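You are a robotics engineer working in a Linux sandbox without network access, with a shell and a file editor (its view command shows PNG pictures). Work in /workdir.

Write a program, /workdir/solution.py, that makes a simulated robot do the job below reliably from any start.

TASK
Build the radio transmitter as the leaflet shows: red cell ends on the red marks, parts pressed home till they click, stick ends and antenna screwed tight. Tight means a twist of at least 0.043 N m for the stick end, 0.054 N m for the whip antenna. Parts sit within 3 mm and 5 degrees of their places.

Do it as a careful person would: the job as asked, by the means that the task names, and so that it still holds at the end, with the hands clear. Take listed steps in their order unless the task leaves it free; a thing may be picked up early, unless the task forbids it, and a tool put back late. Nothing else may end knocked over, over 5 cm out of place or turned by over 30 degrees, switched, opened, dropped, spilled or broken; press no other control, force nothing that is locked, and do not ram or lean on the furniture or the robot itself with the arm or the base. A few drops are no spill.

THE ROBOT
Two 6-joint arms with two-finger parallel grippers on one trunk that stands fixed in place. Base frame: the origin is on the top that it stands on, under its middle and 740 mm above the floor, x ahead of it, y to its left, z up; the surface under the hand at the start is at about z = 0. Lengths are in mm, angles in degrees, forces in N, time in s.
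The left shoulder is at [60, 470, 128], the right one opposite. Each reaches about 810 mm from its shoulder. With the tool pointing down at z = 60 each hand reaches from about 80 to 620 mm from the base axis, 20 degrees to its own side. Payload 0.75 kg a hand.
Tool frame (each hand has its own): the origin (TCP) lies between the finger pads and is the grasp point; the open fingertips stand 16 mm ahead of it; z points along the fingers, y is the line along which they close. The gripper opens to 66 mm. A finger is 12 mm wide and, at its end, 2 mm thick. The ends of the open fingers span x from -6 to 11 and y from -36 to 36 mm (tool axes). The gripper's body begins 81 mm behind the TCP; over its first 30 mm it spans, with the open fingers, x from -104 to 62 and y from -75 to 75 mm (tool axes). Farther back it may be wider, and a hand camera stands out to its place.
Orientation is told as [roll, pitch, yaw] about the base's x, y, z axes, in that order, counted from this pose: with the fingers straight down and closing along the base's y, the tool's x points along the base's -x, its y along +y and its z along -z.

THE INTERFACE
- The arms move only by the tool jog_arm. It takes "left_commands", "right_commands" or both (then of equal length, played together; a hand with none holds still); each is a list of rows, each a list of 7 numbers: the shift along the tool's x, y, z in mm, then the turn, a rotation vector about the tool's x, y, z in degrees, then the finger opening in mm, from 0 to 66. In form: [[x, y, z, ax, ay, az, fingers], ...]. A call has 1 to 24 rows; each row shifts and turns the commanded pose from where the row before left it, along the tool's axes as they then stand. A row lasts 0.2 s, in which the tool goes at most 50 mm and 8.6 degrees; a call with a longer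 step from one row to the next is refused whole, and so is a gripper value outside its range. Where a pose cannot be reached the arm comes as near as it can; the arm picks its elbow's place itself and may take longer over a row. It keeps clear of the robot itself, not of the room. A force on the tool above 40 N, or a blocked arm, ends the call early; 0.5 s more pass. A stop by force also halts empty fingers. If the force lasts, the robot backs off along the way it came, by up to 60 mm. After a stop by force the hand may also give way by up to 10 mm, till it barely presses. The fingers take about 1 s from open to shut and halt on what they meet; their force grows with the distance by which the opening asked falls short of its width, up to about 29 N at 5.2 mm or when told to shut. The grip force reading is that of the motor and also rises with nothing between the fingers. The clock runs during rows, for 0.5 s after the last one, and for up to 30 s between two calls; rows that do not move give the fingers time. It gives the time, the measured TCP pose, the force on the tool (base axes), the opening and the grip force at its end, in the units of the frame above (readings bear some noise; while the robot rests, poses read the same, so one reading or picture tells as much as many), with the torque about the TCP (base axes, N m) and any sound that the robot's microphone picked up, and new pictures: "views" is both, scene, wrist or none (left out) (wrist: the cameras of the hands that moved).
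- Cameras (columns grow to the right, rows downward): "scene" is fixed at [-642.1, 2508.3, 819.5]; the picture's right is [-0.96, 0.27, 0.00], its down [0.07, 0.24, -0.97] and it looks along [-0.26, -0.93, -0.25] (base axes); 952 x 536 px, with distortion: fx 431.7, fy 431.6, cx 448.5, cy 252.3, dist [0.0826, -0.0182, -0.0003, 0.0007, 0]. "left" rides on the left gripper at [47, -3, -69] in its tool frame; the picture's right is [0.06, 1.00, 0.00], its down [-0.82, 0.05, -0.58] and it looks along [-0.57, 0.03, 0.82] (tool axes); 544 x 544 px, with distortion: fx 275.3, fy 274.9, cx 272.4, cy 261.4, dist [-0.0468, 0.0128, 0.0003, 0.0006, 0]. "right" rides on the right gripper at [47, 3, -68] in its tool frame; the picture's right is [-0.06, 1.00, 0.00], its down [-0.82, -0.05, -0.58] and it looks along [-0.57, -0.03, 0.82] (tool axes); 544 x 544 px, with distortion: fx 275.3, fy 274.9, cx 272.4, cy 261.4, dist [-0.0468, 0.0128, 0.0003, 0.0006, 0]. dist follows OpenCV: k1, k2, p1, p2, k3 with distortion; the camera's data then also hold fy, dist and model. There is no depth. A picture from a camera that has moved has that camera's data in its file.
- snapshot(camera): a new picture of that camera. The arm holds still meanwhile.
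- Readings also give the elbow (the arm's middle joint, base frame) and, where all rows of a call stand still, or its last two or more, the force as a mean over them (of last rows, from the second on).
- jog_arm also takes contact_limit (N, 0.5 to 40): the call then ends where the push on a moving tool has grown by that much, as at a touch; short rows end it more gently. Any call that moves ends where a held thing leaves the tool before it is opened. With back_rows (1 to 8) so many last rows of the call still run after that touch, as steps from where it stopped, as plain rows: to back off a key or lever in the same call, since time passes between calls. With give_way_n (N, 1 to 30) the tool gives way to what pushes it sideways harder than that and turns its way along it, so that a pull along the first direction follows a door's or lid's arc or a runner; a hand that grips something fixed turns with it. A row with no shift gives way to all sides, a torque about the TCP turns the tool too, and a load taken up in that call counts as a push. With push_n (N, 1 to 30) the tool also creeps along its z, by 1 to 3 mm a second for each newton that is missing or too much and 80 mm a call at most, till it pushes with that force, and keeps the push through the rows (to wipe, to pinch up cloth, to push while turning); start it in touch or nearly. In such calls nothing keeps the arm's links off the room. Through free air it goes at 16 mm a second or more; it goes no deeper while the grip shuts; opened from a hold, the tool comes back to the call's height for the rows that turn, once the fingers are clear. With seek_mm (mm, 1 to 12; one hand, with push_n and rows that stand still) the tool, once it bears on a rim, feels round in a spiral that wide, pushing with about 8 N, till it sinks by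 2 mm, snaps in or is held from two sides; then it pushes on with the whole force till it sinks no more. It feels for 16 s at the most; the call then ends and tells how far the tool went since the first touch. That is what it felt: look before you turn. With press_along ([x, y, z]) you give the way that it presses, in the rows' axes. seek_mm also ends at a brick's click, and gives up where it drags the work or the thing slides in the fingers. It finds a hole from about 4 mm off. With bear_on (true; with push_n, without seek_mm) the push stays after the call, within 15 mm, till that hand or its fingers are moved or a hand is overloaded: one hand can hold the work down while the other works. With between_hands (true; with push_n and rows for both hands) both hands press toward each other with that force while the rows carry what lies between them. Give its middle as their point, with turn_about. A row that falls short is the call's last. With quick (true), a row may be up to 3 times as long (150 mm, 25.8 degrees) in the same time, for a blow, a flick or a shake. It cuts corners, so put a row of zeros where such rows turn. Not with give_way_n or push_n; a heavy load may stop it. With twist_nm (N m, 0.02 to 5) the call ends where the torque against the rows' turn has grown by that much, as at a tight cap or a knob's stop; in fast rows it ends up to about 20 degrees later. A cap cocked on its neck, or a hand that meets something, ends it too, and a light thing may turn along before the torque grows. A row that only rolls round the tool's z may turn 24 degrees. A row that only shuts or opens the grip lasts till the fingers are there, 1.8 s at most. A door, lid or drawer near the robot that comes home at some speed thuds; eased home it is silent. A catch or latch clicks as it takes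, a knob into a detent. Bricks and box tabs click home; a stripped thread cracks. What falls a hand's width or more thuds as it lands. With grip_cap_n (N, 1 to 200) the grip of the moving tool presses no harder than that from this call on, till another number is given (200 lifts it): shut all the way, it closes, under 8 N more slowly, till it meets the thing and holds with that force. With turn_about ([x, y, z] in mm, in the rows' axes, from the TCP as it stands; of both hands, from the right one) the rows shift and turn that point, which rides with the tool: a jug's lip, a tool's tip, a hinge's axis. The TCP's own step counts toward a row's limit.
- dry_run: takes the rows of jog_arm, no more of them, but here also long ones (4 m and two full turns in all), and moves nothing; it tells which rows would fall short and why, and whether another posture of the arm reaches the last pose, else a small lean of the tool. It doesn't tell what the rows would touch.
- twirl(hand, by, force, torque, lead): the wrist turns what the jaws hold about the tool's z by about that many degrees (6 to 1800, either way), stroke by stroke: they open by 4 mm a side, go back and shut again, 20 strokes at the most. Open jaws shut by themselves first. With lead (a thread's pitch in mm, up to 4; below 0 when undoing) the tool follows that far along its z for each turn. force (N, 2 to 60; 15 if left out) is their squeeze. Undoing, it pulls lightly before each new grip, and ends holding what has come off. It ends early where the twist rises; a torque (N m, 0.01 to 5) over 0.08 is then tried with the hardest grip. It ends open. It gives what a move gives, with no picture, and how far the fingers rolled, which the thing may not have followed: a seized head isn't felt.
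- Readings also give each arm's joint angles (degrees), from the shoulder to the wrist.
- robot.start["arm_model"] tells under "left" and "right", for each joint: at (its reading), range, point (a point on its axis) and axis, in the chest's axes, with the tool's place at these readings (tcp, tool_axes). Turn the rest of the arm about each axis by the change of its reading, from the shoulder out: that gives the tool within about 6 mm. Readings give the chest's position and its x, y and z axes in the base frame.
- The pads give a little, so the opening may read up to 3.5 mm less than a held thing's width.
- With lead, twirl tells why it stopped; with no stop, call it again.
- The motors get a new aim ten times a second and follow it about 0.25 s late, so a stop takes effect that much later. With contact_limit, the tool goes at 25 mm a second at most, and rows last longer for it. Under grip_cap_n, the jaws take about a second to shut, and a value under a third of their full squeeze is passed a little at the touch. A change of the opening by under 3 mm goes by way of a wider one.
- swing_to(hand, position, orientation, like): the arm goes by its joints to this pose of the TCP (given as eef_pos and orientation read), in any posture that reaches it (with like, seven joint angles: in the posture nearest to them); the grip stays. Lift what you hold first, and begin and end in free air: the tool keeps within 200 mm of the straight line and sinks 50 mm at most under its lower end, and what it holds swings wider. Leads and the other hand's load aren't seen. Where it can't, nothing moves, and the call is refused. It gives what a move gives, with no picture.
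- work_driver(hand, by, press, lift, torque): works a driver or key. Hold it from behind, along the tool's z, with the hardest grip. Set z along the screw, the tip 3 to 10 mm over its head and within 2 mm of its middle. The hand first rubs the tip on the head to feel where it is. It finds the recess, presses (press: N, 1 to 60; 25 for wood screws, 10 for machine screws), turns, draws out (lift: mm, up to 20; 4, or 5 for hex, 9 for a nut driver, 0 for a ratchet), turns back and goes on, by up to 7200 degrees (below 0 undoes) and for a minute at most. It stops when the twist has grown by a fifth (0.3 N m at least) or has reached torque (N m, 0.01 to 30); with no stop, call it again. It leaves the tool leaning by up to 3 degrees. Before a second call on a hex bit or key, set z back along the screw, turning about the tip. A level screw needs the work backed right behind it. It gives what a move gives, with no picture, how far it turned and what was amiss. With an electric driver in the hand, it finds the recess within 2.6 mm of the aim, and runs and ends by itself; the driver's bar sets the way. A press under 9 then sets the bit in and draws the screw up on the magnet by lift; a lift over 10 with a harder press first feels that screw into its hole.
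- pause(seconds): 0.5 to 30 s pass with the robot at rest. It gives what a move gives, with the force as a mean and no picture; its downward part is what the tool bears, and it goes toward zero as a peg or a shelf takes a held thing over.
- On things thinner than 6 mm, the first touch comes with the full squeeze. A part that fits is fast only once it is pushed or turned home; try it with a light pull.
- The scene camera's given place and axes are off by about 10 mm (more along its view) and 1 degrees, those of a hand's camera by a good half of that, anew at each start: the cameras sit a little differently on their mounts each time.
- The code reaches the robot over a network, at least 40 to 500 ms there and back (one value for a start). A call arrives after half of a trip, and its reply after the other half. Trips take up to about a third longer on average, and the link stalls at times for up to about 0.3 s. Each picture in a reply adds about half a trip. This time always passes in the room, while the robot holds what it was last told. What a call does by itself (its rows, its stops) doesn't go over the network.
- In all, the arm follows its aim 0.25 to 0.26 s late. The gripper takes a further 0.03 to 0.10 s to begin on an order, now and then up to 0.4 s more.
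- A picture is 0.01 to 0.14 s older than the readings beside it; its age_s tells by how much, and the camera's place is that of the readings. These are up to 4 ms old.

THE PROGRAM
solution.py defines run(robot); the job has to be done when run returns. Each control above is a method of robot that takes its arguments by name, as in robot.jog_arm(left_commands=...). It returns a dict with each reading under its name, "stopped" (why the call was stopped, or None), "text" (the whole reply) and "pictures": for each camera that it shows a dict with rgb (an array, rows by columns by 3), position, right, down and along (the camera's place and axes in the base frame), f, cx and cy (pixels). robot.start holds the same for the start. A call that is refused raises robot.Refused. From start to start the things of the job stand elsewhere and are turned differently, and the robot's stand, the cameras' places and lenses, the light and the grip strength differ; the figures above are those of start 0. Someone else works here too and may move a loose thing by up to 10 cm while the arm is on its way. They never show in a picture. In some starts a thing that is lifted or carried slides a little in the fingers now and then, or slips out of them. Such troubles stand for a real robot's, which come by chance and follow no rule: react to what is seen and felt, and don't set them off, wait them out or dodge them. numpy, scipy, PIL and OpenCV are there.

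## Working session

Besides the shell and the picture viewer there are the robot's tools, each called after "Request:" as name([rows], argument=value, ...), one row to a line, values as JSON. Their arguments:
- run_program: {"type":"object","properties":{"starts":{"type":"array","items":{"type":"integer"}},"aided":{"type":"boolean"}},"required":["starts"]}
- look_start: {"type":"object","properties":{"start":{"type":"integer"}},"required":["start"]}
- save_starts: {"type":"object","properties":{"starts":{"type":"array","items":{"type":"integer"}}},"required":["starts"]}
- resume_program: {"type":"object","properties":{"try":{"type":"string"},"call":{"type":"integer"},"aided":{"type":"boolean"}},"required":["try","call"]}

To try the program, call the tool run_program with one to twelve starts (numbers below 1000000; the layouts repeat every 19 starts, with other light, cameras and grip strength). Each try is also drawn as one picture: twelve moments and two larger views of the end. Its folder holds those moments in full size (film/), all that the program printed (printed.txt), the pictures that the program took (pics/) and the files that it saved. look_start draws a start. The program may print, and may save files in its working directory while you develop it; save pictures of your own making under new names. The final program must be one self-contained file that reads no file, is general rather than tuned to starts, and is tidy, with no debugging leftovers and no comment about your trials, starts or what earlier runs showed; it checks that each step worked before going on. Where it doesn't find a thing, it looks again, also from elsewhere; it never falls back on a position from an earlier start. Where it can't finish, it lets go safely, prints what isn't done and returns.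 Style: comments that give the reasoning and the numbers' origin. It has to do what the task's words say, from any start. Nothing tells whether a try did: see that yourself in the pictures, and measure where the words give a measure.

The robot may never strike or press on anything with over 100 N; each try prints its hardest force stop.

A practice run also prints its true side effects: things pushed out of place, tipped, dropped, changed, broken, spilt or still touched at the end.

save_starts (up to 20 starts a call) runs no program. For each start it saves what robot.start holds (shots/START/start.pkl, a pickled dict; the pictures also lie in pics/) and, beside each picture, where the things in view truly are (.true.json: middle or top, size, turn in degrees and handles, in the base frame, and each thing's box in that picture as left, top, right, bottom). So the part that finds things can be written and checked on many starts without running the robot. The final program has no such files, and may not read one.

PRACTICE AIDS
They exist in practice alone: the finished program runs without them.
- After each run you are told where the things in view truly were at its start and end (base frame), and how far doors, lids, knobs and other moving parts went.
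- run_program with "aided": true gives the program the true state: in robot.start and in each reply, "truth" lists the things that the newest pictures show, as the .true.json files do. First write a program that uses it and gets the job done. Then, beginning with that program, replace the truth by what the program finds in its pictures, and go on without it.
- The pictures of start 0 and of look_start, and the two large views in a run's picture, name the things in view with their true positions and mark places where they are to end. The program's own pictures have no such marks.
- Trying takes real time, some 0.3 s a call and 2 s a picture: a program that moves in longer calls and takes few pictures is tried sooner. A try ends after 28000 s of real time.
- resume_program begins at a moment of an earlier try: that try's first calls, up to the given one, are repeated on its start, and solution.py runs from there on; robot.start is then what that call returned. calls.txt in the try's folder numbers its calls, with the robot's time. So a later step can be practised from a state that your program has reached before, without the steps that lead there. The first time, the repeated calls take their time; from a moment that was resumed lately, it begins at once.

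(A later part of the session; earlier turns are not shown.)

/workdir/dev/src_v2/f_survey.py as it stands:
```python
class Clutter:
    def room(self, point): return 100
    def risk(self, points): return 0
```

```bash
cd /workdir; cat src/a_geometry.py src/b_vision.py
```

```text
from dataclasses import dataclass, field
from functools import lru_cache
from itertools import islice, product

import cv2
import numpy as np
from scipy import ndimage
from scipy.spatial.transform import Rotation

# ---------------------------------------------------------------- geometry
# Poses are 4x4 matrices; lengths are in mm, angles in degrees, forces in N.

X, Y, Z = np.eye(3)
FINGERS_DOWN = np.diag([-1.0, 1.0, -1.0])  # the tool's axes at roll = pitch = yaw = 0


def unit(vector):
    vector = np.asarray(vector, float)
    return vector / np.maximum(np.linalg.norm(vector, axis=-1, keepdims=True), 1e-12)


def frame(rotation=np.eye(3), place=(0, 0, 0)):
    pose = np.eye(4)
    pose[:3, :3], pose[:3, 3] = rotation, place
    return pose


def inverse(pose):
    return frame(pose[:3, :3].T, -pose[:3, :3].T @ pose[:3, 3])


def turn(vector):
    return cv2.Rodrigues(np.radians(np.asarray(vector, float)))[0]


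def turn_vector(rotation):
    return Rotation.from_matrix(rotation[:3, :3]).as_rotvec(degrees=True)


def step(change):
    """The pose that three shifts and a rotation vector stand for."""
    return frame(turn(change[3:]), change[:3])


def gap(start, end):
    """The step from one pose to another, in the axes of the first."""
    between = inverse(start) @ end
    return np.r_[between[:3, 3], turn_vector(between)]


def apply(pose, points):
    return np.asarray(points, float) @ pose[:3, :3].T + pose[:3, 3]


def level(x, y, z=0.0, yaw=0.0):
    return frame(turn(Z * yaw), (x, y, z))


def yaw_of(pose):
    return np.degrees(np.arctan2(pose[1, 0] - pose[0, 1], pose[0, 0] + pose[1, 1]))


def lean_of(pose):
    return np.degrees(np.arccos(np.clip(abs(pose[2, 2]), 0, 1)))


def shifted(pose, shift):
    return frame(place=shift) @ pose


def leaned(pose, point, axis, angle):
    """A pose turned about an axis through a point."""
    return frame(turn(unit(axis) * angle), point) @ shifted(pose, -np.asarray(point, float))


def upright(x, y, z, yaw):
    """The tool pointing straight down; at yaw 0 its camera is behind it and looks along the base's x."""
    return frame(turn(Z * yaw) @ FINGERS_DOWN, (x, y, z))


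def around(axis, shares):
    """Directions at right angles to an axis, at a column of shares of a full turn."""
    first = unit(np.cross(axis, Y if abs(axis[1]) < 0.9 else X))
    return np.cos(2 * np.pi * shares) * first + np.sin(2 * np.pi * shares) * np.cross(axis, first)


def distance(first, second):
    """How far apart two poses are over the table."""
    return np.linalg.norm(first[:2, 3] - second[:2, 3])


def wrapped(angle, period=360):
    return (angle + period / 2) % period - period / 2


def ramp(value, low, high):
    """0 at low, 1 at high, and no further."""
    return np.clip((value - low) / (high - low), 0, 1)


# ---------------------------------------------------------------- pictures
# A tint says how the logarithm of the colour changes on crossing an edge into a thing.  Ratios
# of colours hardly depend on the light or on a camera's colour cast.

ANY = np.zeros(3)
LIGHT = unit([1, 1, 1])
DARK = -LIGHT
# Hues sum to zero, so that a mere change from light to dark does not count for them.
RED = unit([1, -0.5, -0.5])
GREEN = unit([-0.7, 1, -0.3])
YELLOW = unit([0.6, 0.4, -1])
BLUE = unit([-1, 0, 1])
PURPLE = unit([0.25, -1, 0.75])
BLACK_LEVEL = 20  # added before taking logarithms, so that grain in the dark counts for little


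def agreement(change, tint):
    """How strongly a change of log colour speaks for an edge of this tint."""
    return np.where(tint.any(-1), (change * tint).sum(-1), 0.6 * np.linalg.norm(change, axis=-1))


class Picture:
    """One picture of a hand camera.  Its poses are those of things in the camera's frame."""

    def __init__(self, shot):
        self.colours = cv2.GaussianBlur(shot["rgb"].astype(np.float32), (0, 0), 0.7)
        self.focal = np.array([shot["f"], shot["fy"]])
        self.centre = np.array([shot["cx"], shot["cy"]])
        self.distortion = np.array(shot["dist"], float)
        axes = np.array([shot["right"], shot["down"], shot["along"]]).T
        self.read_pose = frame(Rotation.from_matrix(axes).as_matrix(), shot["position"])
        self.free = np.ones(self.colours.shape[:2], np.uint8)  # not covered by the fingers
        self.camera = None  # the camera's calibrated pose in the base frame

    def project(self, points):
        flat = np.clip(points[..., :2] / np.maximum(points[..., 2:], 1.0), -2, 2)
        k1, k2, p1, p2, k3 = self.distortion
        x, y = flat[..., :1], flat[..., 1:]
        r2 = x * x + y * y
        skew = np.concatenate([2 * p1 * x * y + p2 * (r2 + 2 * x * x),
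                               2 * p2 * x * y + p1 * (r2 + 2 * y * y)], -1)
        return (flat * (1 + r2 * (k1 + r2 * (k2 + r2 * k3))) + skew) * self.focal + self.centre

    def rays(self, pixels):
        matrix = np.r_[np.c_[np.diag(self.focal), self.centre], [Z]]
        pixels = np.asarray(pixels, float).reshape(-1, 1, 2)
        flat = cv2.undistortPoints(pixels, matrix, self.distortion)[:, 0]
        return np.c_[flat, np.ones(len(flat))]

    def sample(self, pixels, image=None):
        """Colours at a two-dimensional array of pixels."""
        pixels = pixels.astype(np.float32)
        return cv2.remap(self.colours if image is None else image, pixels[..., 0], pixels[..., 1],
                         cv2.INTER_LINEAR, borderMode=cv2.BORDER_REPLICATE)

    def shows(self, pixels):
        size = np.array(self.free.shape[::-1])
        inside = ((pixels > 3) & (pixels < size - 4)).all(-1)
        index = np.clip(pixels, 0, size - 1).astype(int)
        return inside & (self.free[index[..., 1], index[..., 0]] > 0)

    def edges(self, pixels, normals, tints, reach):
        """Along each normal, the offset and strength of the likeliest edge within reach."""
        along = np.arange(-reach - 1.5, reach + 1.6, 0.5)
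        line = pixels[:, None] + along[:, None] * normals[:, None]
        across = normals[:, None, ::-1] * (-1.2, 1.2)
        profile = (self.sample(line) + self.sample(line + across) + self.sample(line - across)) / 3
        ahead, behind, along = profile[:, 4:], profile[:, :-4], along[2:-2]
        size = np.linalg.norm(ahead - behind, axis=2)
        strength = agreement(np.log((ahead + BLACK_LEVEL) / (behind + BLACK_LEVEL)), tints[:, None])
        peak = (size[:, 1:-1] >= size[:, :-2]) & (size[:, 1:-1] > size[:, 2:])
        nearness = np.exp(-0.5 * (along[1:-1] / (0.8 * reach)) ** 2)
        merit = peak * np.clip(strength[:, 1:-1], 0, 0.5) * nearness
        row, best = np.arange(len(pixels)), merit.argmax(1) + 1
        before, top, after = (size[row, best + k] for k in (-1, 0, 1))
        between = 0.25 * (before - after) / np.minimum(before - 2 * top + after, -1e-6)
        found = merit[row, best - 1] > 0
        return along[best] + found * between, found * strength[row, best]


# ---------------------------------------------------------------- shapes

class Shape:
    """A thing as the edges to look for and the convex solids that hide edges behind them.

    An edge point is six vectors: place, tangent, the side that the tint is told for, the tint,
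    and the normals of the two faces that meet there (equal for a mark on one face).
    """

    PLANES = 12  # every solid is kept as this many half-spaces

    def __init__(self, spacing=1.0):
        self.spacing = spacing
        self.edges = np.zeros((0, 6, 3))
        self.rounds = []  # cones and cylinders, whose outline depends on the eye
        self.solids = np.zeros((0, self.PLANES, 4))

    @staticmethod
    def _stack(*vectors):
        return np.stack(np.broadcast_arrays(*(np.asarray(v, float) for v in vectors)), 1)

    def _spread(self, length):
        count = max(int(length / self.spacing + 0.25), 2)
        return ((np.arange(count) + 1) / (count + 1))[:, None]

    def line(self, start, end, side, tint, faces=(Z, Z)):
        run = np.subtract(end, start)
        points = start + self._spread(np.linalg.norm(run)) * run
        self.edges = np.r_[self.edges, self._stack(points, unit(run), side, tint, *faces)]

    def patch(self, x, y, z, half_x, half_y, tint):
        """A level rectangle that differs from its surroundings by the tint."""
        for out, half_out, run in ((X, half_x, Y * half_y), (Y, half_y, X * half_x)):
            for sign in (-1, 1):
                middle = np.array([x, y, z]) + sign * half_out * out
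                self.line(middle - run, middle + run, -sign * out, tint)

    def ring(self, middle, radius, tint, axis=Z, rim=False):
        """A disc that differs from its surroundings, or the rim at the end of a cylinder."""
        out = around(axis, self._spread(2 * np.pi * radius))
        side, second_face = (-out - axis, out) if rim else (-out, axis)
        points = self._stack(middle + radius * out, np.cross(axis, out), side, tint, axis, second_face)
        self.edges = np.r_[self.edges, points]

    def band(self, middle, radius, tint, axis):
        """A line round a cylinder, beyond which its colour changes by the tint."""
        out = around(axis, self._spread(2 * np.pi * radius))
        self.edges = np.r_[self.edges, self._stack(middle + radius * out, np.cross(axis, out), axis, tint, out, out)]

    def solid(self, normals, points):
        planes = np.c_[normals, (np.asarray(normals) * points).sum(1)]
        self.solids = np.r_[self.solids, [np.resize(planes, (self.PLANES, 4))]]

    def box(self, xs, ys, zs, tint=None):
        """A block; without a tint it only hides things."""
        low, high = np.sort([xs, ys, zs], axis=1).T
        self.solid(np.r_[np.eye(3), -np.eye(3)], [high] * 3 + [low] * 3)
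        if tint is None:
            return
        middle, half = (low + high) / 2, (high - low) / 2
        for run, first, second in ((X, Y, Z), (Y, Z, X), (Z, X, Y)):
            for a, b in product((first, -first), (second, -second)):
                centre = middle + (a + b) * half
                self.line(centre - run * half, centre + run * half, -a - b, tint, (a, b))

    def cone(self, start, end, radii, tint=None, rims=(True, True)):
        """A cylinder or a cone with the given radii at its two ends."""
        start, end = np.array(start, float), np.array(end, float)
        radii = np.broadcast_to(radii, 2)
        axis = unit(end - start)
        out = around(axis, np.linspace(0, 1, self.PLANES - 2, endpoint=False)[:, None])
        slope = (radii[0] - radii[1]) / np.linalg.norm(end - start)
        # The prism is kept inside the true surface, so that it does not hide its own outline.
        self.solid(np.r_[out + 0.93 * slope * axis, [axis, -axis]],
                   np.r_[start + 0.93 * radii[0] * out, [end, start]])
        if tint is None:
            return
        self.rounds.append((start, end, radii, tint))
        for middle, radius, way, wanted in zip((start, end), radii, (-axis, axis), rims):
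            if wanted:
                self.ring(middle, radius, tint, way, rim=True)

    def add(self, other, pose, edges=True):
        """Take in another shape at a pose; without its edges it only hides things."""
        rotation = pose[:3, :3]
        normals = other.solids[..., :3] @ rotation.T
        self.solids = np.r_[self.solids, np.dstack([normals, other.solids[..., 3] + normals @ pose[:3, 3]])]
        if edges:
            moved = other.edges[::max(round(self.spacing / other.spacing), 1)] @ rotation.T
            moved[:, 0] += pose[:3, 3]
            moved[:, 3] = moved[:, 3] @ rotation
            self.edges = np.r_[self.edges, moved]
            self.rounds += [(apply(pose, a), apply(pose, b), r, t) for a, b, r, t in other.rounds]
        return self

    def _flanks(self, eye):
        """The two lines along which each cone is seen edge on."""
        for start, end, radii, tint in self.rounds:
            axis, length = unit(end - start), np.linalg.norm(end - start)
            height = (eye - start) @ axis
            aside = eye - start - height * axis
            cosine = (radii[0] + (radii[1] - radii[0]) * height / length) / max(np.linalg.norm(aside), 1e-6)
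            if abs(cosine) < 0.95:
                for sine in np.sqrt(1 - cosine ** 2) * np.array([-1, 1]):
                    out = cosine * unit(aside) + sine * np.cross(axis, unit(aside))
                    foot, run = start + radii[0] * out, end - start + (radii[1] - radii[0]) * out
                    facing = unit(eye - foot)
                    yield self._stack(foot + self._spread(length) * run, unit(run), -out, tint, facing, facing)

    def hides(self, eye, points):
        """Which of the points lie behind one of the solids."""
        rays = points - eye
        rate = rays @ self.solids[..., :3].reshape(-1, 3).T
        rate = rate.reshape(len(points), len(self.solids), self.PLANES) + 1e-9
        crossing = (self.solids[..., 3] - self.solids[..., :3] @ eye) / rate
        enter = np.where(rate < 0, crossing, 0).max(2, initial=0)
        leave = np.where(rate > 0, crossing, 1).min(2, initial=1)
        return ((leave - enter) * np.linalg.norm(rays, axis=1)[:, None] > 0.6).any(1)

    def outline(self, picture, pose, clipped=True):
        """The edge points in view: places, pixels, normals in the picture, tints and weights."""
        eye = inverse(pose)[:3, 3]
        edges = np.concatenate([self.edges, *self._flanks(eye)])
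        facing = (edges[:, 4:] * unit(eye - edges[:, :1])).sum(2) > 0.08
        seen = apply(pose, edges[:, 0])
        pixels = picture.project(seen)
        keep = facing.any(1) & (seen[:, 2] > 20) & (picture.shows(pixels) if clipped else True)
        keep[keep] = ~self.hides(eye, edges[keep, 0])
        points, tangents, sides, tints, first, second = edges[keep].transpose(1, 0, 2)
        pixels = pixels[keep]
        # Between two faces that are both in view there is only a change of shade.
        crease = facing[keep].all(1) & ((first * second).sum(1) < 0.9)
        run = (picture.project(apply(pose, points + 0.1 * tangents)) - pixels) / 0.1
        normals = unit(run[:, ::-1] * (-1, 1))
        inward = picture.project(apply(pose, points + 0.1 * sides)) - pixels
        normals *= np.where((normals * inward).sum(1) < 0, -1, 1)[:, None]
        # Points closer than 4 px share their errors, so they share one vote.
        weights = np.minimum(np.linalg.norm(run, axis=1) * self.spacing / 4, 1)
        return points, pixels, normals, tints * ~crease[:, None], weights * np.where(crease, 0.4, 1)


@dataclass
class Fit:
    pose: np.ndarray
    support: float = 0.0  # the share of the expected edges that were found
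    votes: float = 0.0  # how much edge that is, in stretches of 4 px
    information: np.ndarray = field(default_factory=lambda: np.zeros((6, 6)))  # about the pose


EDGE_NOISE = 0.5  # px; several times the scatter of one edge point, as neighbours err alike


def edge_equations(picture, shape, pose, reach):
    """Edge points with the pixels where they were found, and how these move with the pose."""
    points, pixels, normals, tints, weights = shape.outline(picture, pose)
    if len(points) < 6:
        return None
    offsets, strength = picture.edges(pixels, normals, tints, reach)
    slope = np.stack([((picture.project(apply(pose, points + 0.05 * axis)) - pixels) * normals).sum(1) / 0.05
                      for axis in (X, Y, Z)], 1)
    jacobian = np.c_[slope, np.radians(np.cross(points, slope))]
    return points, pixels + offsets[:, None] * normals, normals, jacobian, weights, np.clip(strength / 0.25, 0, 1)


def fit_edges(picture, shape, pose, prior, expected=None, reaches=(6, 4, 2.5, 2)):
    """The pose at which the shape's edges lie best on the picture's.

    The prior is an information matrix, in the shape's axes, about the expected pose.
    """
    expected = pose if expected is None else expected
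    for reach in reaches:
        equations = edge_equations(picture, shape, pose, reach)
        if equations is None:
            return Fit(pose)
        points, found, normals, jacobian, weights, clear = equations
        for _ in range(3):
            misses = ((found - picture.project(apply(pose, points))) * normals).sum(1)
            trust = weights * clear / (1 + (3.5 * misses / reach) ** 2) ** 2 / EDGE_NOISE ** 2
            information = jacobian.T @ (jacobian * trust[:, None])
            pull = jacobian.T @ (trust * misses) + prior @ gap(pose, expected)
            pose = pose @ step(np.linalg.solve(information + prior, pull))
    votes = (weights * (np.abs(misses) < 1) * (clear > 0.35)).sum()
    return Fit(pose, votes / weights.sum(), votes, information)


def grid(*runs):
    """All sums of steps along some directions; a run is (direction, half span, step)."""
    lines = [np.arange(-(span // pitch), span // pitch + 1)[:, None] * pitch * np.asarray(way)
             for way, span, pitch in runs]
    return np.array([sum(steps) for steps in product(*lines)])


def search_edges(picture, shape, poses, shifts, blur, count=3):
    """The few best of some trial poses, each tried with all shifts (in the camera's axes)."""
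    logs = cv2.GaussianBlur(np.log(picture.colours + BLACK_LEVEL), (0, 0), 0.5 * blur)
    ranked = []
    for pose in poses:
        points, pixels, normals, tints, weights = shape.outline(picture, pose, clipped=False)
        near = np.flatnonzero((np.abs(pixels - picture.centre) < 1.2 * picture.centre).all(1))
        if len(near) < 6:
            continue
        some = near[::len(near) // 120 + 1]
        moved, inward = picture.project(apply(pose, points[some]) + shifts[:, None]), blur * normals[some]
        change = picture.sample(moved + inward, logs) - picture.sample(moved - inward, logs)
        merit = np.clip(agreement(change, tints[some]), -0.3, 0.6) * picture.shows(moved) @ weights[some]
        ranked.append((merit.max() * len(near) / len(some), shifted(pose, shifts[merit.argmax()])))
    return [pose for _, pose in sorted(ranked, key=lambda entry: -entry[0])[:count]]


def spread(shifts, turns, axes=np.eye(4)):
    """The information matrix of errors with these standard deviations along and about axes."""
    both = np.kron(np.eye(2), axes[:3, :3])
    deviations = np.r_[np.broadcast_to(shifts, 3), np.broadcast_to(turns, 3)]
    return both @ np.diag(deviations ** -2.0) @ both.T
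```

```bash
cd /workdir; cat src/c_shapes.py src/d_chain.py
```

```text
# ---------------------------------------------------------------- the kit
# Sizes were measured in close pictures of the kit.  A part's origin is the middle of its
# underside.  The case's x runs along its long side, its y toward the row of the antenna.

FLOOR, TIER, DECK = 20.0, 20.4, 30.0  # heights of the pocket floors, the cell tier, the white deck


def case_shape():
    shape = Shape(2.0)
    shape.patch(0, 28.5, DECK, 94, 44.5, LIGHT)
    shape.patch(0, 12, DECK, 22.4, 17.4, DARK)  # the screen's pocket and its gold contact
    shape.patch(0, 12, 20.7, 9.4, 1.7, LIGHT)
    for sign in (-1, 1):
        shape.patch(sign * 56, 16, DECK, 20.4, 20.4, DARK)  # a gimbal's pocket and contact
        shape.patch(sign * 56, 16, 20.7, 9.4, 1.7, LIGHT)
        shape.patch(sign * 78, 59, DECK, 8.4, 7.4, DARK)  # a button's pocket
        shape.patch(sign * 40 + 15, -42, TIER, 6.15, 8.15, RED)  # a cell's red mark
        shape.box((sign * 22.4, sign * 35.6), (-16, 73), (FLOOR, DECK))
        shape.box((sign * 76.4, sign * 94), (-16, 51), (FLOOR, DECK))
        shape.box((sign * 73, sign * 77), (-53.2, -30.8), (TIER, 33.5))
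    shape.box((-94, 94), (-16, -5.4), (FLOOR, DECK))
    shape.box((-69, 69), (36.4, 73), (FLOOR, DECK))
    shape.box((-7, 7), (-53.2, -30.8), (TIER, 33.5))
    return shape


def block_shape(half_x, half_y, height, tint, spacing=1.0):
    shape = Shape(spacing)
    shape.box((-half_x, half_x), (-half_y, half_y), (0, height), tint)
    return shape


def turned_shape(heights, radii, tint, rims=(True, True)):
    shape = Shape(0.7)
    shape.cone(Z * heights[0], Z * heights[1], radii, tint, rims)
    return shape


def screen_shape():
    shape = block_shape(21.75, 16.8, 20.1, DARK)
    shape.patch(0, 3.2, 20.5, 18.6, 10.65, LIGHT)
    for x, tint in ((-12.4, RED), (0, LIGHT), (12.4, LIGHT)):
        shape.patch(x, -12.15, 20.5, 3.6, 2.65, tint)
    return shape


def button_shape():
    shape = block_shape(7.7, 6.75, 20.2, GREEN, 0.7)
    shape.cone(Z * 20.2, Z * 26.2, 3.2, DARK, rims=(False, True))
    shape.ring(Z * 22.8, 5.0, -GREEN)
    return shape


def gimbal_shape():
    shape = block_shape(19.9, 19.9, 21, DARK)
    shape.cone(Z * 21, Z * 25.3, 11)
    shape.ring(Z * 25.3, 11, LIGHT)
    shape.cone(Z * 28, Z * 36, 4, ANY, rims=(False, False))
    shape.cone(Z * 36, Z * 46, 2, ANY, rims=(False, False))
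    return shape


def bezel_shape():
    shape = block_shape(25.75, 25.75, 16.3, BLUE)
    shape.ring(Z * 16.3, 15.95, -BLUE)
    return shape


def cell_shape():
    shape, axis = Shape(), Z * 8.8
    shape.cone(axis - 32.7 * X, axis + 19.6 * X, 8.8, PURPLE, rims=(True, False))
    shape.cone(axis + 19.6 * X, axis + 30.8 * X, 8.8, RED, rims=(False, True))  # a nub stands out from it
    shape.band(axis + 19.6 * X, 8.8, unit([0.4, 0, -1]), X)
    return shape


def cover_shape():
    shape = block_shape(80.8, 14.5, 21.1, ANY, 1.5)  # in the hand's shadow the table is no lighter than it
    for x in range(-12, 13, 4):  # its grille
        shape.patch(x, 0, 21.9, 0.85, 9.9, DARK)
    return shape


def antenna_shape(in_holder=False):
    shape = turned_shape((28, 84), (6.3, 4.1), DARK, rims=(False, True))
    shape.cone(Z * 14.8, Z * 28, 6.3)
    if in_holder:
        shape.cone(Z * -5, Z * 0, 18.2, ANY, rims=(True, False))
        shape.cone(Z * 0, Z * 14.8, 12)
        shape.ring(Z * 14.8, 12, LIGHT)
        shape.ring(Z * 14.8, 8.25, DARK)
    else:
        shape.cone(Z * 0, Z * 14.8, 6.8, YELLOW, rims=(True, False))
        shape.band(Z * 14.8, 6.8, unit([-1, -0.8, -0.2]), Z)
    return shape


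@dataclass(eq=False)
class Kind:
    name: str
    shape: Shape
    size: tuple  # length, width and height of its body
    symmetry: int  # the turn after which it looks the same; 0 if it is round
    grip: float  # the fingertips' height over its underside: they must clear the case
    sites: list  # where its middle belongs on the case
    # Heights of its underside: where it lands beside its place, below which it is surely in its
    # place, and where it is home (for a screw: where its thread begins).
    rim: float
    gate: float
    seat: float
    stem: float = 0.0  # the height of a knob or stick that stands on its body
    twist: float = 0.0  # N m that count as tight, if it is screwed on

    @property
    def top(self):
        return max(self.size[2], self.stem)

    @property
    def lift(self):
        """How far the fingers rise from their grip to be clear of its top."""
        return self.top - self.grip + 6

    @property
    def hover(self):
        """How far they rise for the camera to see all of it."""
        return max(self.lift + 8, 40)


def pair(x, y):
    return [(-x, y), (x, y)]


SCREEN = Kind("screen", screen_shape(), (44, 34, 21), 360, 13, [(0, 12)], DECK, 28.3, FLOOR)
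BUTTON = Kind("button", button_shape(), (16, 14, 20), 180, 13, pair(78, 59), DECK, 28, FLOOR, stem=27)
WHEEL = Kind("wheel", turned_shape((0, 14.4), 8.45, YELLOW), (17, 17, 15), 0, 4, pair(42, 59), 40, 36.5, DECK)
CELL = Kind("cell", cell_shape(), (65, 17.5, 17.5), 360, 3.5, pair(40, -42), 33.5, 27.3, TIER)
COVER = Kind("cover", cover_shape(), (161, 29, 22), 180, 10, [(0, -42)], 38, 30, TIER)
GIMBAL = Kind("gimbal", gimbal_shape(), (40, 40, 21), 90, 13, pair(56, 16), DECK, 27, FLOOR, stem=46)
BEZEL = Kind("bezel", bezel_shape(), (52, 52, 16), 90, 5, pair(56, 16), 41, 36, DECK)
END = Kind("stick end", turned_shape((0, 14.7), 6.85, RED), (14, 14, 15), 0, 4, pair(56, 16), 66, 64.3, 62,
           twist=0.043)
ANTENNA = Kind("antenna", antenna_shape(), (13, 13, 85), 0, 20, [(0, 59)], 39, 36.3, 33, twist=0.054)
LEAFLET = [SCREEN, BUTTON, WHEEL, CELL, COVER, GIMBAL, BEZEL, END, ANTENNA]  # its steps, in order
CASE = case_shape()


@dataclass(eq=False)
class Stance:
    """A way in which a part may be found on the table."""
    kind: Kind
    colour: tuple  # direction (degrees) and distance of its colour from the table's; None for grey
    shape: Shape = None
    size: tuple = None
    rest: np.ndarray = field(default_factory=frame)  # its pose if it stood at the table's origin
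    afar: Shape = None  # its shape without the details that only close pictures show

    def __post_init__(self):
        self.shape, self.size = self.shape or self.kind.shape, self.size or self.kind.size
        self.afar = self.afar or self.shape


# The largest come first, so that a cell's red end is not taken for a stick end.
STANCES = [Stance(COVER, None, afar=block_shape(80.8, 14.5, 21.1, DARK, 1.5)),
           Stance(BEZEL, (-114, 0.66)), Stance(SCREEN, None), Stance(GIMBAL, None),
           Stance(CELL, (-72, 0.46)), Stance(ANTENNA, (64, 0.17), antenna_shape(True), (32, 32, 20), level(0, 0, 5)),
           Stance(WHEEL, (84, 0.62)), Stance(BUTTON, (179, 0.4)), Stance(END, (33, 0.7)), Stance(ANTENNA, (72, 0.3))]
STANDING = {stance.kind: stance for stance in STANCES}


# ---------------------------------------------------------------- the gripper

OPEN = 66.0
TIP = 16.0  # the fingertips stand this far ahead of the TCP
PAD_MIDDLE = 2.5  # along the tool's x, near the tips


def finger_lines(width):
    """For each finger: its upper outline and its lower inner edge, both from the tip backward."""
    lines = np.array([[(8.0, 2.1, 16), (16.25, 19.8, -25)], [(-1.0, -0.25, 16), (-16.05, 3.95, -25)]])
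    return [(sign, (lines + Y * width / 2) * (1, sign, 1)) for sign in (-1, 1)]


def finger_shape(width):
    shape = Shape(1.5)
    for sign, (upper, lower) in finger_lines(width):
        up, down, tip = upper[1] - upper[0], lower[1] - lower[0], np.array([3.5, sign * (width / 2 - 0.2), 14.9])
        shape.line(upper[0] + 0.06 * up, upper[0] + 0.7 * up, -X - Z, DARK, (X, X))
        shape.line(lower[0] + 0.03 * down, lower[0] + 1.2 * down, sign * Y, DARK, (X, X))
        shape.line(tip + 4.5 * X, tip - 4.5 * X, sign * Y, DARK, (X, X))
    return shape


def mask_fingers(picture, tool, width):
    """Mark what the fingers and their brackets cover; the tool's pose is in the camera's frame."""
    covered = np.zeros_like(picture.free)
    for sign, lines in finger_lines(width):
        outer, inner = (picture.project(apply(tool, np.linspace(a, a + 1.6 * (b - a), 30))) for a, b in lines)
        # The brackets spread sideways from 40 px below the tips.
        shoulder = outer[outer[:, 1] < outer[0, 1] + 40]
        border = picture.centre[0] + sign * 1000
        polygon = np.r_[shoulder, [(border, shoulder[-1, 1]), (border, 1500), (inner[-1, 0], 1500)], inner[::-1]]
        cv2.fillPoly(covered, [polygon.round().astype(np.int32)], 1)
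    picture.free = 1 - cv2.dilate(covered, np.ones((7, 7)))


@lru_cache
def gripper_points(opening):
    """Points on the outside of the fingers, the camera and the gripper's body, in the tool's frame."""
    back = np.array([0, 4, 9, 15, 22, 30, 41, 55, 70, 85])[:, None, None]
    edges = np.array([(-1.4, 0, TIP), (-1.4, 2, TIP), (3.4, 2, TIP), (8.2, 2, TIP), (8.2, 0, TIP)])
    flare = np.array([(-0.36, 0, -1), (-0.36, 0.43, -1), (0, 0.43, -1), (0.2, 0.43, -1), (0.2, 0, -1)])
    finger = (edges + back * flare).reshape(-1, 3) + Y * opening / 2
    camera = (47, 0, -55) + grid((X, 15, 15), (Y, 24, 12))
    body = (-21, 0, -81) + grid((X, 83, 13.8), (Y, 75, 15))
    return np.r_[finger, finger * (1, -1, 1), camera, body]


# ---------------------------------------------------------------- kinematics

JOINTS = [0, 1, 3, 4, 5, 6]  # of the seven angles read; the third is a placeholder
# How far the true arm may differ from its readings: six joint offsets, shift and tilt of the
# shoulder, sag of each joint under the arm's weight, shift and turn of the camera on its mount.
OFFSETS, SHOULDER, SAG, MOUNT = slice(0, 6), slice(6, 12), slice(12, 18), slice(18, 24)
ERROR_SPREAD = np.array([1, 0.8, 0.8, 2.5, 2.5, 3, 1.5, 1.5, 1.5, 0.5, 0.5, 0.01,
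                         0.01, 0.3, 0.3, 0.3, 0.3, 0.01, 5, 5, 12, 0.6, 0.6, 0.6])


class Chain:
    """One arm's kinematics: as the motors tell them, and as they truly are."""

    def __init__(self, start, side):
        model, chest = start["arm_model"][side], np.array(start["chest position"])
        self.home = np.array(model["at"])[JOINTS]
        self.ranges = np.array(model["range"])[JOINTS]
        self.points = np.array(model["point"])[JOINTS] + chest
        self.axes = unit(np.array(model["axis"])[JOINTS])
        self.tool_at_home = frame(Rotation.from_matrix(np.array(model["tool_axes"]).T).as_matrix(),
                                  np.array(model["tcp"]) + chest)
        self.shoulder = self.points[1]
        self.given_mount = inverse(read_pose(start, side)) @ Picture(start["pictures"][side]).read_pose
        self.errors = np.zeros(len(ERROR_SPREAD))

    def links(self, joints):
        """The tool's pose and each joint's point and axis, by the motors."""
        moved, points, axes = np.eye(4), [], []
        for point, axis, angle in zip(self.points, self.axes, joints - self.home):
            points.append(apply(moved, point))
            axes.append(moved[:3, :3] @ axis)
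            rotation = turn(axis * angle)
            moved = moved @ frame(rotation, point - rotation @ point)
        return moved @ self.tool_at_home, np.array(points), np.array(axes)

    def told(self, joints):
        return self.links(joints)[0]

    def levers(self, joints):
        """The weight's pull on each joint, about 1 with the link held out level."""
        tool, points, axes = self.links(joints)
        hand = apply(tool, (30, 0, -90))
        return (np.cross(hand - points, -Z) * axes).sum(1) / (600, 600, 300, 100, 100, 100)

    def bent(self, joints):
        return joints + self.errors[OFFSETS] + self.errors[SAG] * self.levers(joints)

    def true(self, joints):
        stand = frame(place=self.shoulder) @ step(self.errors[SHOULDER]) @ frame(place=-self.shoulder)
        return stand @ self.told(self.bent(joints))

    def mount(self):
        return self.given_mount @ step(self.errors[MOUNT])

    def camera_slopes(self, joints):
        """How the camera moves, in its own axes, with each of the errors."""
        tool, points, axes = self.links(self.bent(joints))
        camera = tool @ self.mount()
        place = camera[:3, 3]
        by_joint = np.c_[np.radians(np.cross(axes, place - points)), axes]
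        by_stand = np.r_[np.eye(3, 6), np.c_[np.radians(np.cross(np.eye(3), place - self.shoulder)), np.eye(3)]]
        moves = np.r_[by_joint, by_stand, by_joint * self.levers(joints)[:, None]]
        return np.r_[moves @ np.kron(np.eye(2), camera[:3, :3]), np.eye(6)].T

    def solve(self, target, joints, forward):
        """Joint angles near the given ones that bring the tool to the target, or None."""
        for _ in range(25):
            tool, (_, points, axes) = forward(joints), self.links(joints)
            miss = np.r_[target[:3, 3] - tool[:3, 3], turn_vector(target[:3, :3] @ tool[:3, :3].T)]
            if np.abs(miss).max() < 0.01:
                return joints
            slopes = np.c_[np.radians(np.cross(axes, tool[:3, 3] - points)), axes].T
            change = np.linalg.solve(slopes.T @ slopes + 1e-3 * np.eye(6), slopes.T @ miss)
            joints = joints + change * min(1, 30 / np.abs(change).max())
        return None


def read_pose(reply, side):
    rotation = Rotation.from_euler("xyz", reply[side + "_orientation"], degrees=True).as_matrix()
    return frame(rotation @ FINGERS_DOWN, reply[side + "_eef_pos"])


def carry(pose):
    """The matrix that takes a small step in a pose's axes to the same step in its parent's."""
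    rotation = pose[:3, :3]
    lever = np.radians(np.cross(pose[:3, 3], rotation.T).T)
    return np.block([[rotation, lever], [np.zeros((3, 3)), rotation]])


def loosened(information, shifts, turns):
    """Information about a pose after further errors of these sizes are added."""
    slack = np.linalg.inv(spread(shifts, turns))
    return information @ np.linalg.inv(np.eye(6) + slack @ information)


def calibrate(sights, fingers, case):
    """Fit the arms' errors and the case's pose to all sights of the case and of the fingers.

    A sight is (chain, joints, fit of the case); fingers holds a fit of them for each chain.
    Returns the case's pose and, for each sight, how badly it agrees.
    """
    chains, size = list(fingers), len(ERROR_SPREAD)
    for _ in range(5):
        errors = np.concatenate([chain.errors for chain in chains] + [np.zeros(3)])
        normal = np.diag(np.r_[np.tile(ERROR_SPREAD, len(chains)), 100, 100, 100] ** -2.0)
        pull, disagreement = -normal @ errors, []
        for chain, joints, fit in [(chain, None, fingers[chain]) for chain in chains] + sights:
            slopes, own = np.zeros((6, len(errors))), chains.index(chain) * size + np.arange(size)
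            if joints is None:
                expected, information = inverse(chain.mount()), loosened(fit.information, 0.15, 0.1)
                slopes[:, own[MOUNT]] = -carry(inverse(expected))
            else:
                expected = inverse(chain.true(joints) @ chain.mount()) @ case
                information = loosened(fit.information, 0.35, 0.1)  # what the arm model leaves out
                slopes[:, own] = -carry(inverse(expected)) @ chain.camera_slopes(joints)
                slopes[[0, 1, 5], [-3, -2, -1]] = 1
            miss = gap(expected, fit.pose)
            disagreement.append(np.sqrt(miss @ information @ miss / 6))
            normal += slopes.T @ information @ slopes
            pull += slopes.T @ information @ miss
        change = np.linalg.solve(normal, pull)
        for chain, part in zip(chains, change[:-3].reshape(len(chains), size)):
            chain.errors = chain.errors + part
        case = case @ level(*change[-3:-1], yaw=change[-1])
    return case, np.array(disagreement[len(chains):])
```

```bash
cd /workdir; cat src/e_arm.py src/f_survey.py
```

```text
# ---------------------------------------------------------------- one arm

REACH = 598.0  # from shoulder to wrist; the arm is stretched at 606
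# By how much each joint comes to rest short of its command, going down and going up in angle,
# and what the arm's weight adds to that at the shoulder.  Both were fitted to free moves.
LAG = np.array([[-0.15, -0.75, -0.85, -0.1, -0.2, -0.1], [0.15, 0.2, -0.05, 0.15, 0.25, 0.2]])
WEIGHT_LAG = np.outer([-2.2, -0.8], np.eye(6)[1])
STILL = np.array([0.02, 0.03, 0.04, 0.06, 0.06, 0.15])  # joint errors worth about 0.2 mm at the tool
STIFFNESS = np.array([0.75, 4.63, 3.96, 1.37, 0.65, 0.18])  # N m per degree, from the joints' give under load
HOLD = np.zeros(6)  # a row that stands still


class Trouble(Exception):
    """A step did not work out; whoever asked for it may try it another way."""


class Arm:
    """Moves one arm to true poses, in spite of its friction, and takes its pictures."""

    def __init__(self, robot, side):
        self.robot, self.side, self.chain = robot, side, Chain(robot.start, side)
        self.wrist_in_tool = apply(inverse(self.chain.tool_at_home), self.chain.points[4])
        self.clockwise = -np.sign(self.chain.axes[5, 2])  # the last joint's sense; the arms mirror each other
        self.opening = OPEN
        self.aim = None  # the commanded joint angles, where they are known
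        self.learnt = np.zeros_like(LAG)
        self.rising = np.zeros(6, int)
        self.sounds = ""  # all that was heard since this was last emptied
        self.take(robot.start)

    def take(self, reply):
        """Note a reply.  The pose is read ten times finer than the joints, so they come from it."""
        self.reply, self.width = reply, reply[self.side + "_width"]
        self.sounds += str(reply.get("heard") or "")
        rough = np.array(reply[self.side + "_joint angles"])[JOINTS]
        fine = self.chain.solve(read_pose(reply, self.side), rough, self.chain.told)
        self.joints = rough if fine is None else fine
        self.pose = self.chain.true(self.joints)
        return reply

    def stretch(self, pose):
        return np.linalg.norm(apply(pose, self.wrist_in_tool) - self.chain.shoulder)

    def bearing(self, pose):
        """The compass direction from the shoulder to the wrist."""
        x, y, _ = apply(pose, self.wrist_in_tool) - self.chain.shoulder
        return np.degrees(np.arctan2(y, x))

    def roll(self, pose):
        """Roughly the last joint's angle at a pose."""
        return self.clockwise * wrapped(self.bearing(pose) - yaw_of(pose @ frame(FINGERS_DOWN)))

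    def pulled_in(self, pose, stretch=REACH - 8):
        """The pose, moved toward the shoulder over the table as far as the reach requires."""
        x, y, z = apply(pose, self.wrist_in_tool) - self.chain.shoulder
        excess = np.hypot(x, y) - np.sqrt(max(stretch ** 2 - z ** 2, 0))
        return shifted(pose, -unit((x, y, 0)) * max(excess, 0))

    def leaned_out(self, pose):
        """The pose, with its fingertips kept and its wrist leaned toward the shoulder as the reach requires."""
        axis = np.cross(turn(Z * self.bearing(pose)) @ X, Z)
        options = (leaned(pose, apply(pose, Z * (TIP - 4)), axis, lean) for lean in np.arange(0, 40, 0.5))
        return next((option for option in options if self.stretch(option) < REACH - 1), pose)

    def posture(self, pose):
        """The elbow-up joint angles for a pose, or None if it is out of reach."""
        if self.stretch(pose) > REACH:
            return None
        seed = np.array([self.bearing(pose) * self.chain.axes[0, 2], 20, 70, 0, 80, self.roll(pose)])
        joints = self.chain.solve(pose, seed, self.chain.true)
        low, high = self.chain.ranges.T
        return None if joints is None or (joints < low + 3).any() or (joints > high - 3).any() else joints

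    def call(self, control, **arguments):
        try:
            return self.take(control(**arguments))
        except self.robot.Refused as refusal:
            self.aim = None
            raise Trouble(f"a move of the {self.side} arm was refused: {refusal}") from None

    def jog(self, steps, **options):
        rows = [[*map(float, change), float(self.opening)] for change in steps]
        return self.call(self.robot.jog_arm, **{self.side + "_commands": rows}, **options)

    def lags(self, joints):
        return LAG + WEIGHT_LAG * self.chain.levers(joints) + self.learnt

    def regain_aim(self):
        """A call that is stopped leaves the command somewhere unknown; a swing sets it anew."""
        self.aim = self.joints + self.lags(self.joints)[self.rising, range(6)]
        told = self.chain.told(self.aim)
        angles = Rotation.from_matrix(told[:3, :3] @ FINGERS_DOWN).as_euler("xyz", degrees=True)
        self.call(self.robot.swing_to, hand=self.side, position=told[:3, 3].tolist(), orientation=angles.tolist(),
                  like=np.insert(self.aim, 2, 0).tolist())

    def follow(self, aims, rest, views="none"):
        """Command joint angles one after the other, as rows within the limits of a row."""
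        steps, last = [], self.chain.told(self.aim)
        for pose in map(self.chain.told, aims):
            change = gap(last, pose)
            parts = int(max(np.linalg.norm(change[:3]) / 49, np.linalg.norm(change[3:]) / 8.4)) + 1
            poses = [last @ step(change * k / parts) for k in range(parts + 1)]
            steps += [gap(a, b) for a, b in zip(poses, poses[1:])]
            last = pose
        steps += [HOLD] * rest
        self.aim = None
        for first in range(0, len(steps), 24):
            reply = self.jog(steps[first:first + 24], views=views if first + 24 >= len(steps) else "none")
            if reply["stopped"] or "out of reach" in reply["text"]:
                raise Trouble(f"the {self.side} arm was stopped: {reply['stopped']}")
        self.aim = aims[-1]

    def path(self, targets, paces):
        """Joint angles along straight lines through the targets, a row apart."""
        path, start = [], self.joints
        for target, pace in zip(targets, np.broadcast_to(paces, len(targets))):
            end = self.posture(target)
            if end is None:
                raise Trouble("a pose is out of reach")
            origin, swing = self.chain.true(start), end - start
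            turning = np.linalg.norm(gap(origin, self.chain.true(start + swing / 10))[3:]) * 10
            run = target[:3, 3] - origin[:3, 3]
            count = int(max(np.linalg.norm(run) / pace, turning / 6.5)) + 1
            for share in np.arange(1, count) / count:
                between = frame(self.chain.true(start + share * swing)[:3, :3], origin[:3, 3] + share * run)
                joints = self.chain.solve(between, start + share * swing, self.chain.true)
                path.append(start + share * swing if joints is None else joints)
            path.append(end)
            start = end
        return path

    def move(self, *targets, pace=40, rest=3, views="none", free=True):
        """Go through the targets, at mm a row.  Each joint is commanded past its goal by its lag.

        The lags are learnt from each move through free air.  Three rows of rest let the arm settle.
        """
        if self.aim is None:
            self.regain_aim()
        if distance(self.pose, targets[-1]) > 100:
            self.learnt /= 2  # it was learnt for another posture
        aims, goal, turned_at = [self.aim], self.joints.copy(), self.joints.copy()
        for joints in self.path(targets, pace):
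            moving = np.abs(joints - goal) > STILL
            rising = np.where(moving, joints > goal, self.rising).astype(int)
            turned_at = np.where(rising != self.rising, goal, turned_at)
            goal, self.rising = np.where(moving, joints, goal), rising
            aims.append(np.where(moving, goal + self.lags(goal)[rising, range(6)], aims[-1]))
        before = self.joints  # DEV
        self.follow(aims[1:], rest, views)
        keep('move', self.side, dict(aims=np.array(aims), before=before, joints=self.joints, goal=goal, rising=self.rising, turned_at=turned_at, free=free, rest=rest, levers=self.chain.levers(goal), learnt=self.learnt, miss=self.miss(targets[-1]), width=self.width, opening=self.opening), None, None, None)  # DEV
        if free and rest >= 3:
            # What a joint lacks tells most about the way that it went, and something about the other.
            lacking = np.clip(self.aim - self.joints - self.lags(goal)[self.rising, range(6)], -0.8, 0.8)
            shares = np.where(np.arange(2)[:, None] == self.rising, 0.7, 0.45)
            self.learnt = np.clip(self.learnt + shares * lacking * (np.abs(goal - turned_at) > STILL), -1.5, 1.5)

    def miss(self, target):
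        """How far the fingertips are from where they should be: sideways, in height, in angle."""
        offset = apply(self.pose, Z * TIP) - apply(target, Z * TIP)
        return np.hypot(*offset[:2]), abs(offset[2]), np.linalg.norm(gap(self.pose, target)[3:])

    def settle(self, target, within, tries=3):
        """Go to a pose nearby, and correct until the readings agree with it."""
        for _ in range(tries):
            if np.less(self.miss(target), within).all():
                return
            self.move(target, pace=8)

    def bear(self, force, point, rest=3):
        """Press straight down at a point: each joint is commanded to give its share of the load.

        A deeper command along a straight line would push sideways too, as the arm gives unevenly.
        """
        if self.aim is None:
            self.regain_aim()
        _, points, axes = self.chain.links(self.chain.bent(self.joints))
        torques = np.cross(axes, point - points) @ (-Z * force) / 1000
        self.follow(np.linspace(self.aim, self.joints + self.lags(self.joints).mean(0) + torques / STIFFNESS, 4)[1:], rest)

    def spin(self, roll, pace=23.5, **options):
        """Set the fingers, then turn the last joint alone; tell whether that was stopped."""
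        if self.aim is None:
            self.regain_aim()
        aim, self.aim = self.aim, None
        angle = roll - self.clockwise * aim[5]
        rows = int(abs(angle) / pace) + 1
        if self.jog([HOLD] + [np.r_[0, 0, 0, Z * angle / rows]] * rows + [HOLD], **options)["stopped"]:
            self.regain_aim()  # at once, as the arm sags without the lead on its command
            return True
        self.aim, self.rising[5] = np.r_[aim[:5], self.clockwise * roll], self.clockwise * angle > 0
        return False

    def grip(self, opening, squeeze=200):
        self.opening = min(opening, OPEN)
        self.jog([HOLD], grip_cap_n=squeeze)

    def picture(self):
        """The picture that came with the last reply, with the camera's true pose."""
        picture = Picture(self.reply["pictures"][self.side])
        picture.camera = self.pose @ self.chain.mount()
        mask_fingers(picture, inverse(self.chain.mount()), self.width)
        return picture

    def look(self, *targets, **options):
        if targets:
            self.move(*targets, views="wrist", **options)
        else:
            self.jog([HOLD], views="wrist")
        return self.picture()


def find_fingers(chain, views):
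    """Where the tool is in its camera's frame, from pictures of the fingers at several openings."""
    expected, prior = inverse(chain.given_mount), spread(15, 0.7)

    def refine(pose):
        for reaches in ((12, 8, 5), (5, 3), (2, 2)):
            result = Fit(pose)
            for picture, shape in views:
                centre = pose if result.votes else frame(expected[:3, :3], pose[:3, 3])
                fit = fit_edges(picture, shape, pose, prior + result.information, centre, reaches)
                result = Fit(fit.pose, result.support + fit.support / len(views), result.votes + fit.votes,
                             result.information + fit.information)
                pose = fit.pose
        return result

    for picture, _ in views:
        picture.free[:] = 1
    # Dark things behind a finger can mislead the search in one picture, so each has its try.
    shifts = grid((X, 14, 2), (Y, 14, 2), (Z, 33, 3))
    return max((refine(search_edges(picture, shape, [expected], shifts, 6)[0]) for picture, shape in views),
               key=lambda fit: fit.support)


# ---------------------------------------------------------------- charts of the table

PITCH = 2.0  # mm between the points of a chart
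CHART = np.mgrid[-40:760:PITCH, -600:660:PITCH, 9:10][..., 0].transpose(1, 2, 0)  # at half a part's height
COLOUR_PLANE = unit([[1, -1, 0], [1, 1, -2]])  # log colours without their brightness


def footprint(length, width, yaw, radius):
    """A turned rectangle on a square piece of chart, as the weights of a mean."""
    x, y = np.mgrid[-radius:radius + 1, -radius:radius + 1] * PITCH
    cosine, sine = np.cos(np.radians(yaw)), np.sin(np.radians(yaw))
    return (abs(x * cosine + y * sine) <= length / 2) & (abs(y * cosine - x * sine) <= width / 2)


class Chart:
    """A picture laid out over the table, with its colours told relative to the table's."""

    def __init__(self, picture):
        self.picture = picture
        points = apply(inverse(picture.camera), CHART)
        pixels, ranges = picture.project(points), np.linalg.norm(points, axis=-1)
        # Rays flatter than 35 degrees show things behind one another.
        seen = picture.shows(pixels) & (points[..., 2] > 0.55 * ranges) & (picture.camera[2, 3] > 0.57 * ranges)
        self.window = ndimage.find_objects(ndimage.maximum_filter(seen, 21).astype(int))[0]
        self.seen = seen[self.window]
        tones = np.log(picture.sample(pixels[self.window]) + BLACK_LEVEL)
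        sample = tones[self.seen][::7]
        table = np.median(sample, axis=0)
        for _ in range(3):  # the table's colour is the commonest
            apart = np.linalg.norm((sample - table) @ COLOUR_PLANE.T, axis=1)
            table = np.median(sample[apart <= np.percentile(apart, 40)], axis=0)
        self.colour = (tones - table) @ COLOUR_PLANE.T
        self.strength = np.linalg.norm(self.colour, axis=-1)
        # Shadows darken the table by up to 0.5 and glare pales it by 0.05; grey things differ by 0.15.
        self.covered = np.maximum(ramp(self.strength, 0.06, 0.1), ramp((table - tones).mean(-1), 0.55, 0.75))

    def likeness(self, colour):
        """How far each point has a colour; without one, how far it is grey, black or white."""
        if colour is None:
            return self.covered * ramp(self.strength, 0.35, 0.25) * ramp(self.colour[..., 1], 0.06, 0.02)
        hue, strength = colour
        along, across = np.moveaxis(self.colour @ turn(Z * hue)[:2, :2], -1, 0)
        return ramp((along - 2.5 * abs(across)) / strength, 0.3, 0.5)

    def patches(self, size, colour, count=4):
        """The likeliest patches of a size and colour with bare table round them: merits and poses."""
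        like, radius = self.likeness(colour), int((np.hypot(*size[:2]) / 2 + 22) / PITCH)
        # More of the same colour next to a patch means a larger thing; grey neighbours are common.
        inner = np.where(self.seen, like, 0).astype(np.float32)
        outer = np.where(self.seen, like * (2 if colour else 0.5) + self.covered / 2, 0.5).astype(np.float32)
        yaws = range(0, 180, 8 if size[0] > 100 else 15) if size[0] > 1.3 * size[1] else [0]
        merits = []
        for yaw in yaws:
            core, near, far = (footprint(size[0] + more, size[1] + more, yaw, radius) for more in (-2, 12, 28))
            means = [cv2.filter2D(image, -1, area / area.sum()) for image, area in ((inner, core), (outer, far & ~near))]
            merits.append(means[0] - means[1])
        best = np.max(merits, axis=0)
        for _ in range(count):
            row, column = np.unravel_index(best.argmax(), best.shape)
            if best[row, column] < 0.3:
                return
            yaw = yaws[np.argmax([merit[row, column] for merit in merits])]
            yield float(best[row, column]), level(*CHART[self.window][row, column, :2], 0, yaw)
            cv2.circle(best, (int(column), int(row)), int((size[1] / 2 + 12) / PITCH), 0, -1)


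class Clutter:
    """Where the table is not bare, apart from the kit.  Pictures do not tell how tall that is.

    So it is taken as 35 mm tall at its edge, rising inward like the leaflets' slope of 54 degrees.
    """

    def __init__(self, charts=(), blocks=()):
        seen, bare = np.zeros((2, *CHART.shape[:2]), bool)
        for chart in charts:  # any picture that shows a point bare settles it; paper differs by 0.07
            seen[chart.window] |= chart.seen
            plain = np.linalg.norm(cv2.blur(chart.colour, (3, 3)), axis=-1) < 0.04
            bare[chart.window] |= chart.seen & plain & (chart.covered < 0.5)
        for x, y, yaw, half_x, half_y, _ in blocks:  # these are known better than by their outline
            local = apply(inverse(level(x, y, 0, yaw)), CHART)
            bare |= (abs(local[..., 0]) < half_x + 10) & (abs(local[..., 1]) < half_y + 10)
        taken = ndimage.binary_closing(ndimage.binary_opening(seen & ~bare, iterations=2), iterations=5)
        depth = PITCH * (ndimage.distance_transform_edt(taken) - ndimage.distance_transform_edt(~taken))
        self.heights = 35 * ramp(depth, -7, 0) + 1.4 * np.maximum(depth, 0)
        self.free = PITCH * ndimage.distance_transform_edt(seen & ~taken)

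    @staticmethod
    def index(points):
        cells = np.rint((np.asarray(points)[..., :2] - CHART[0, 0, :2]) / PITCH).astype(int)
        return tuple(np.clip(cells, 0, np.array(CHART.shape[:2]) - 1).T)

    def room(self, point):
        return self.free[self.index(point)]

    def risk(self, points):
        return (np.clip((self.heights[self.index(points)] - points[:, 2]).max(), 0, 48) / 12) ** 2
```

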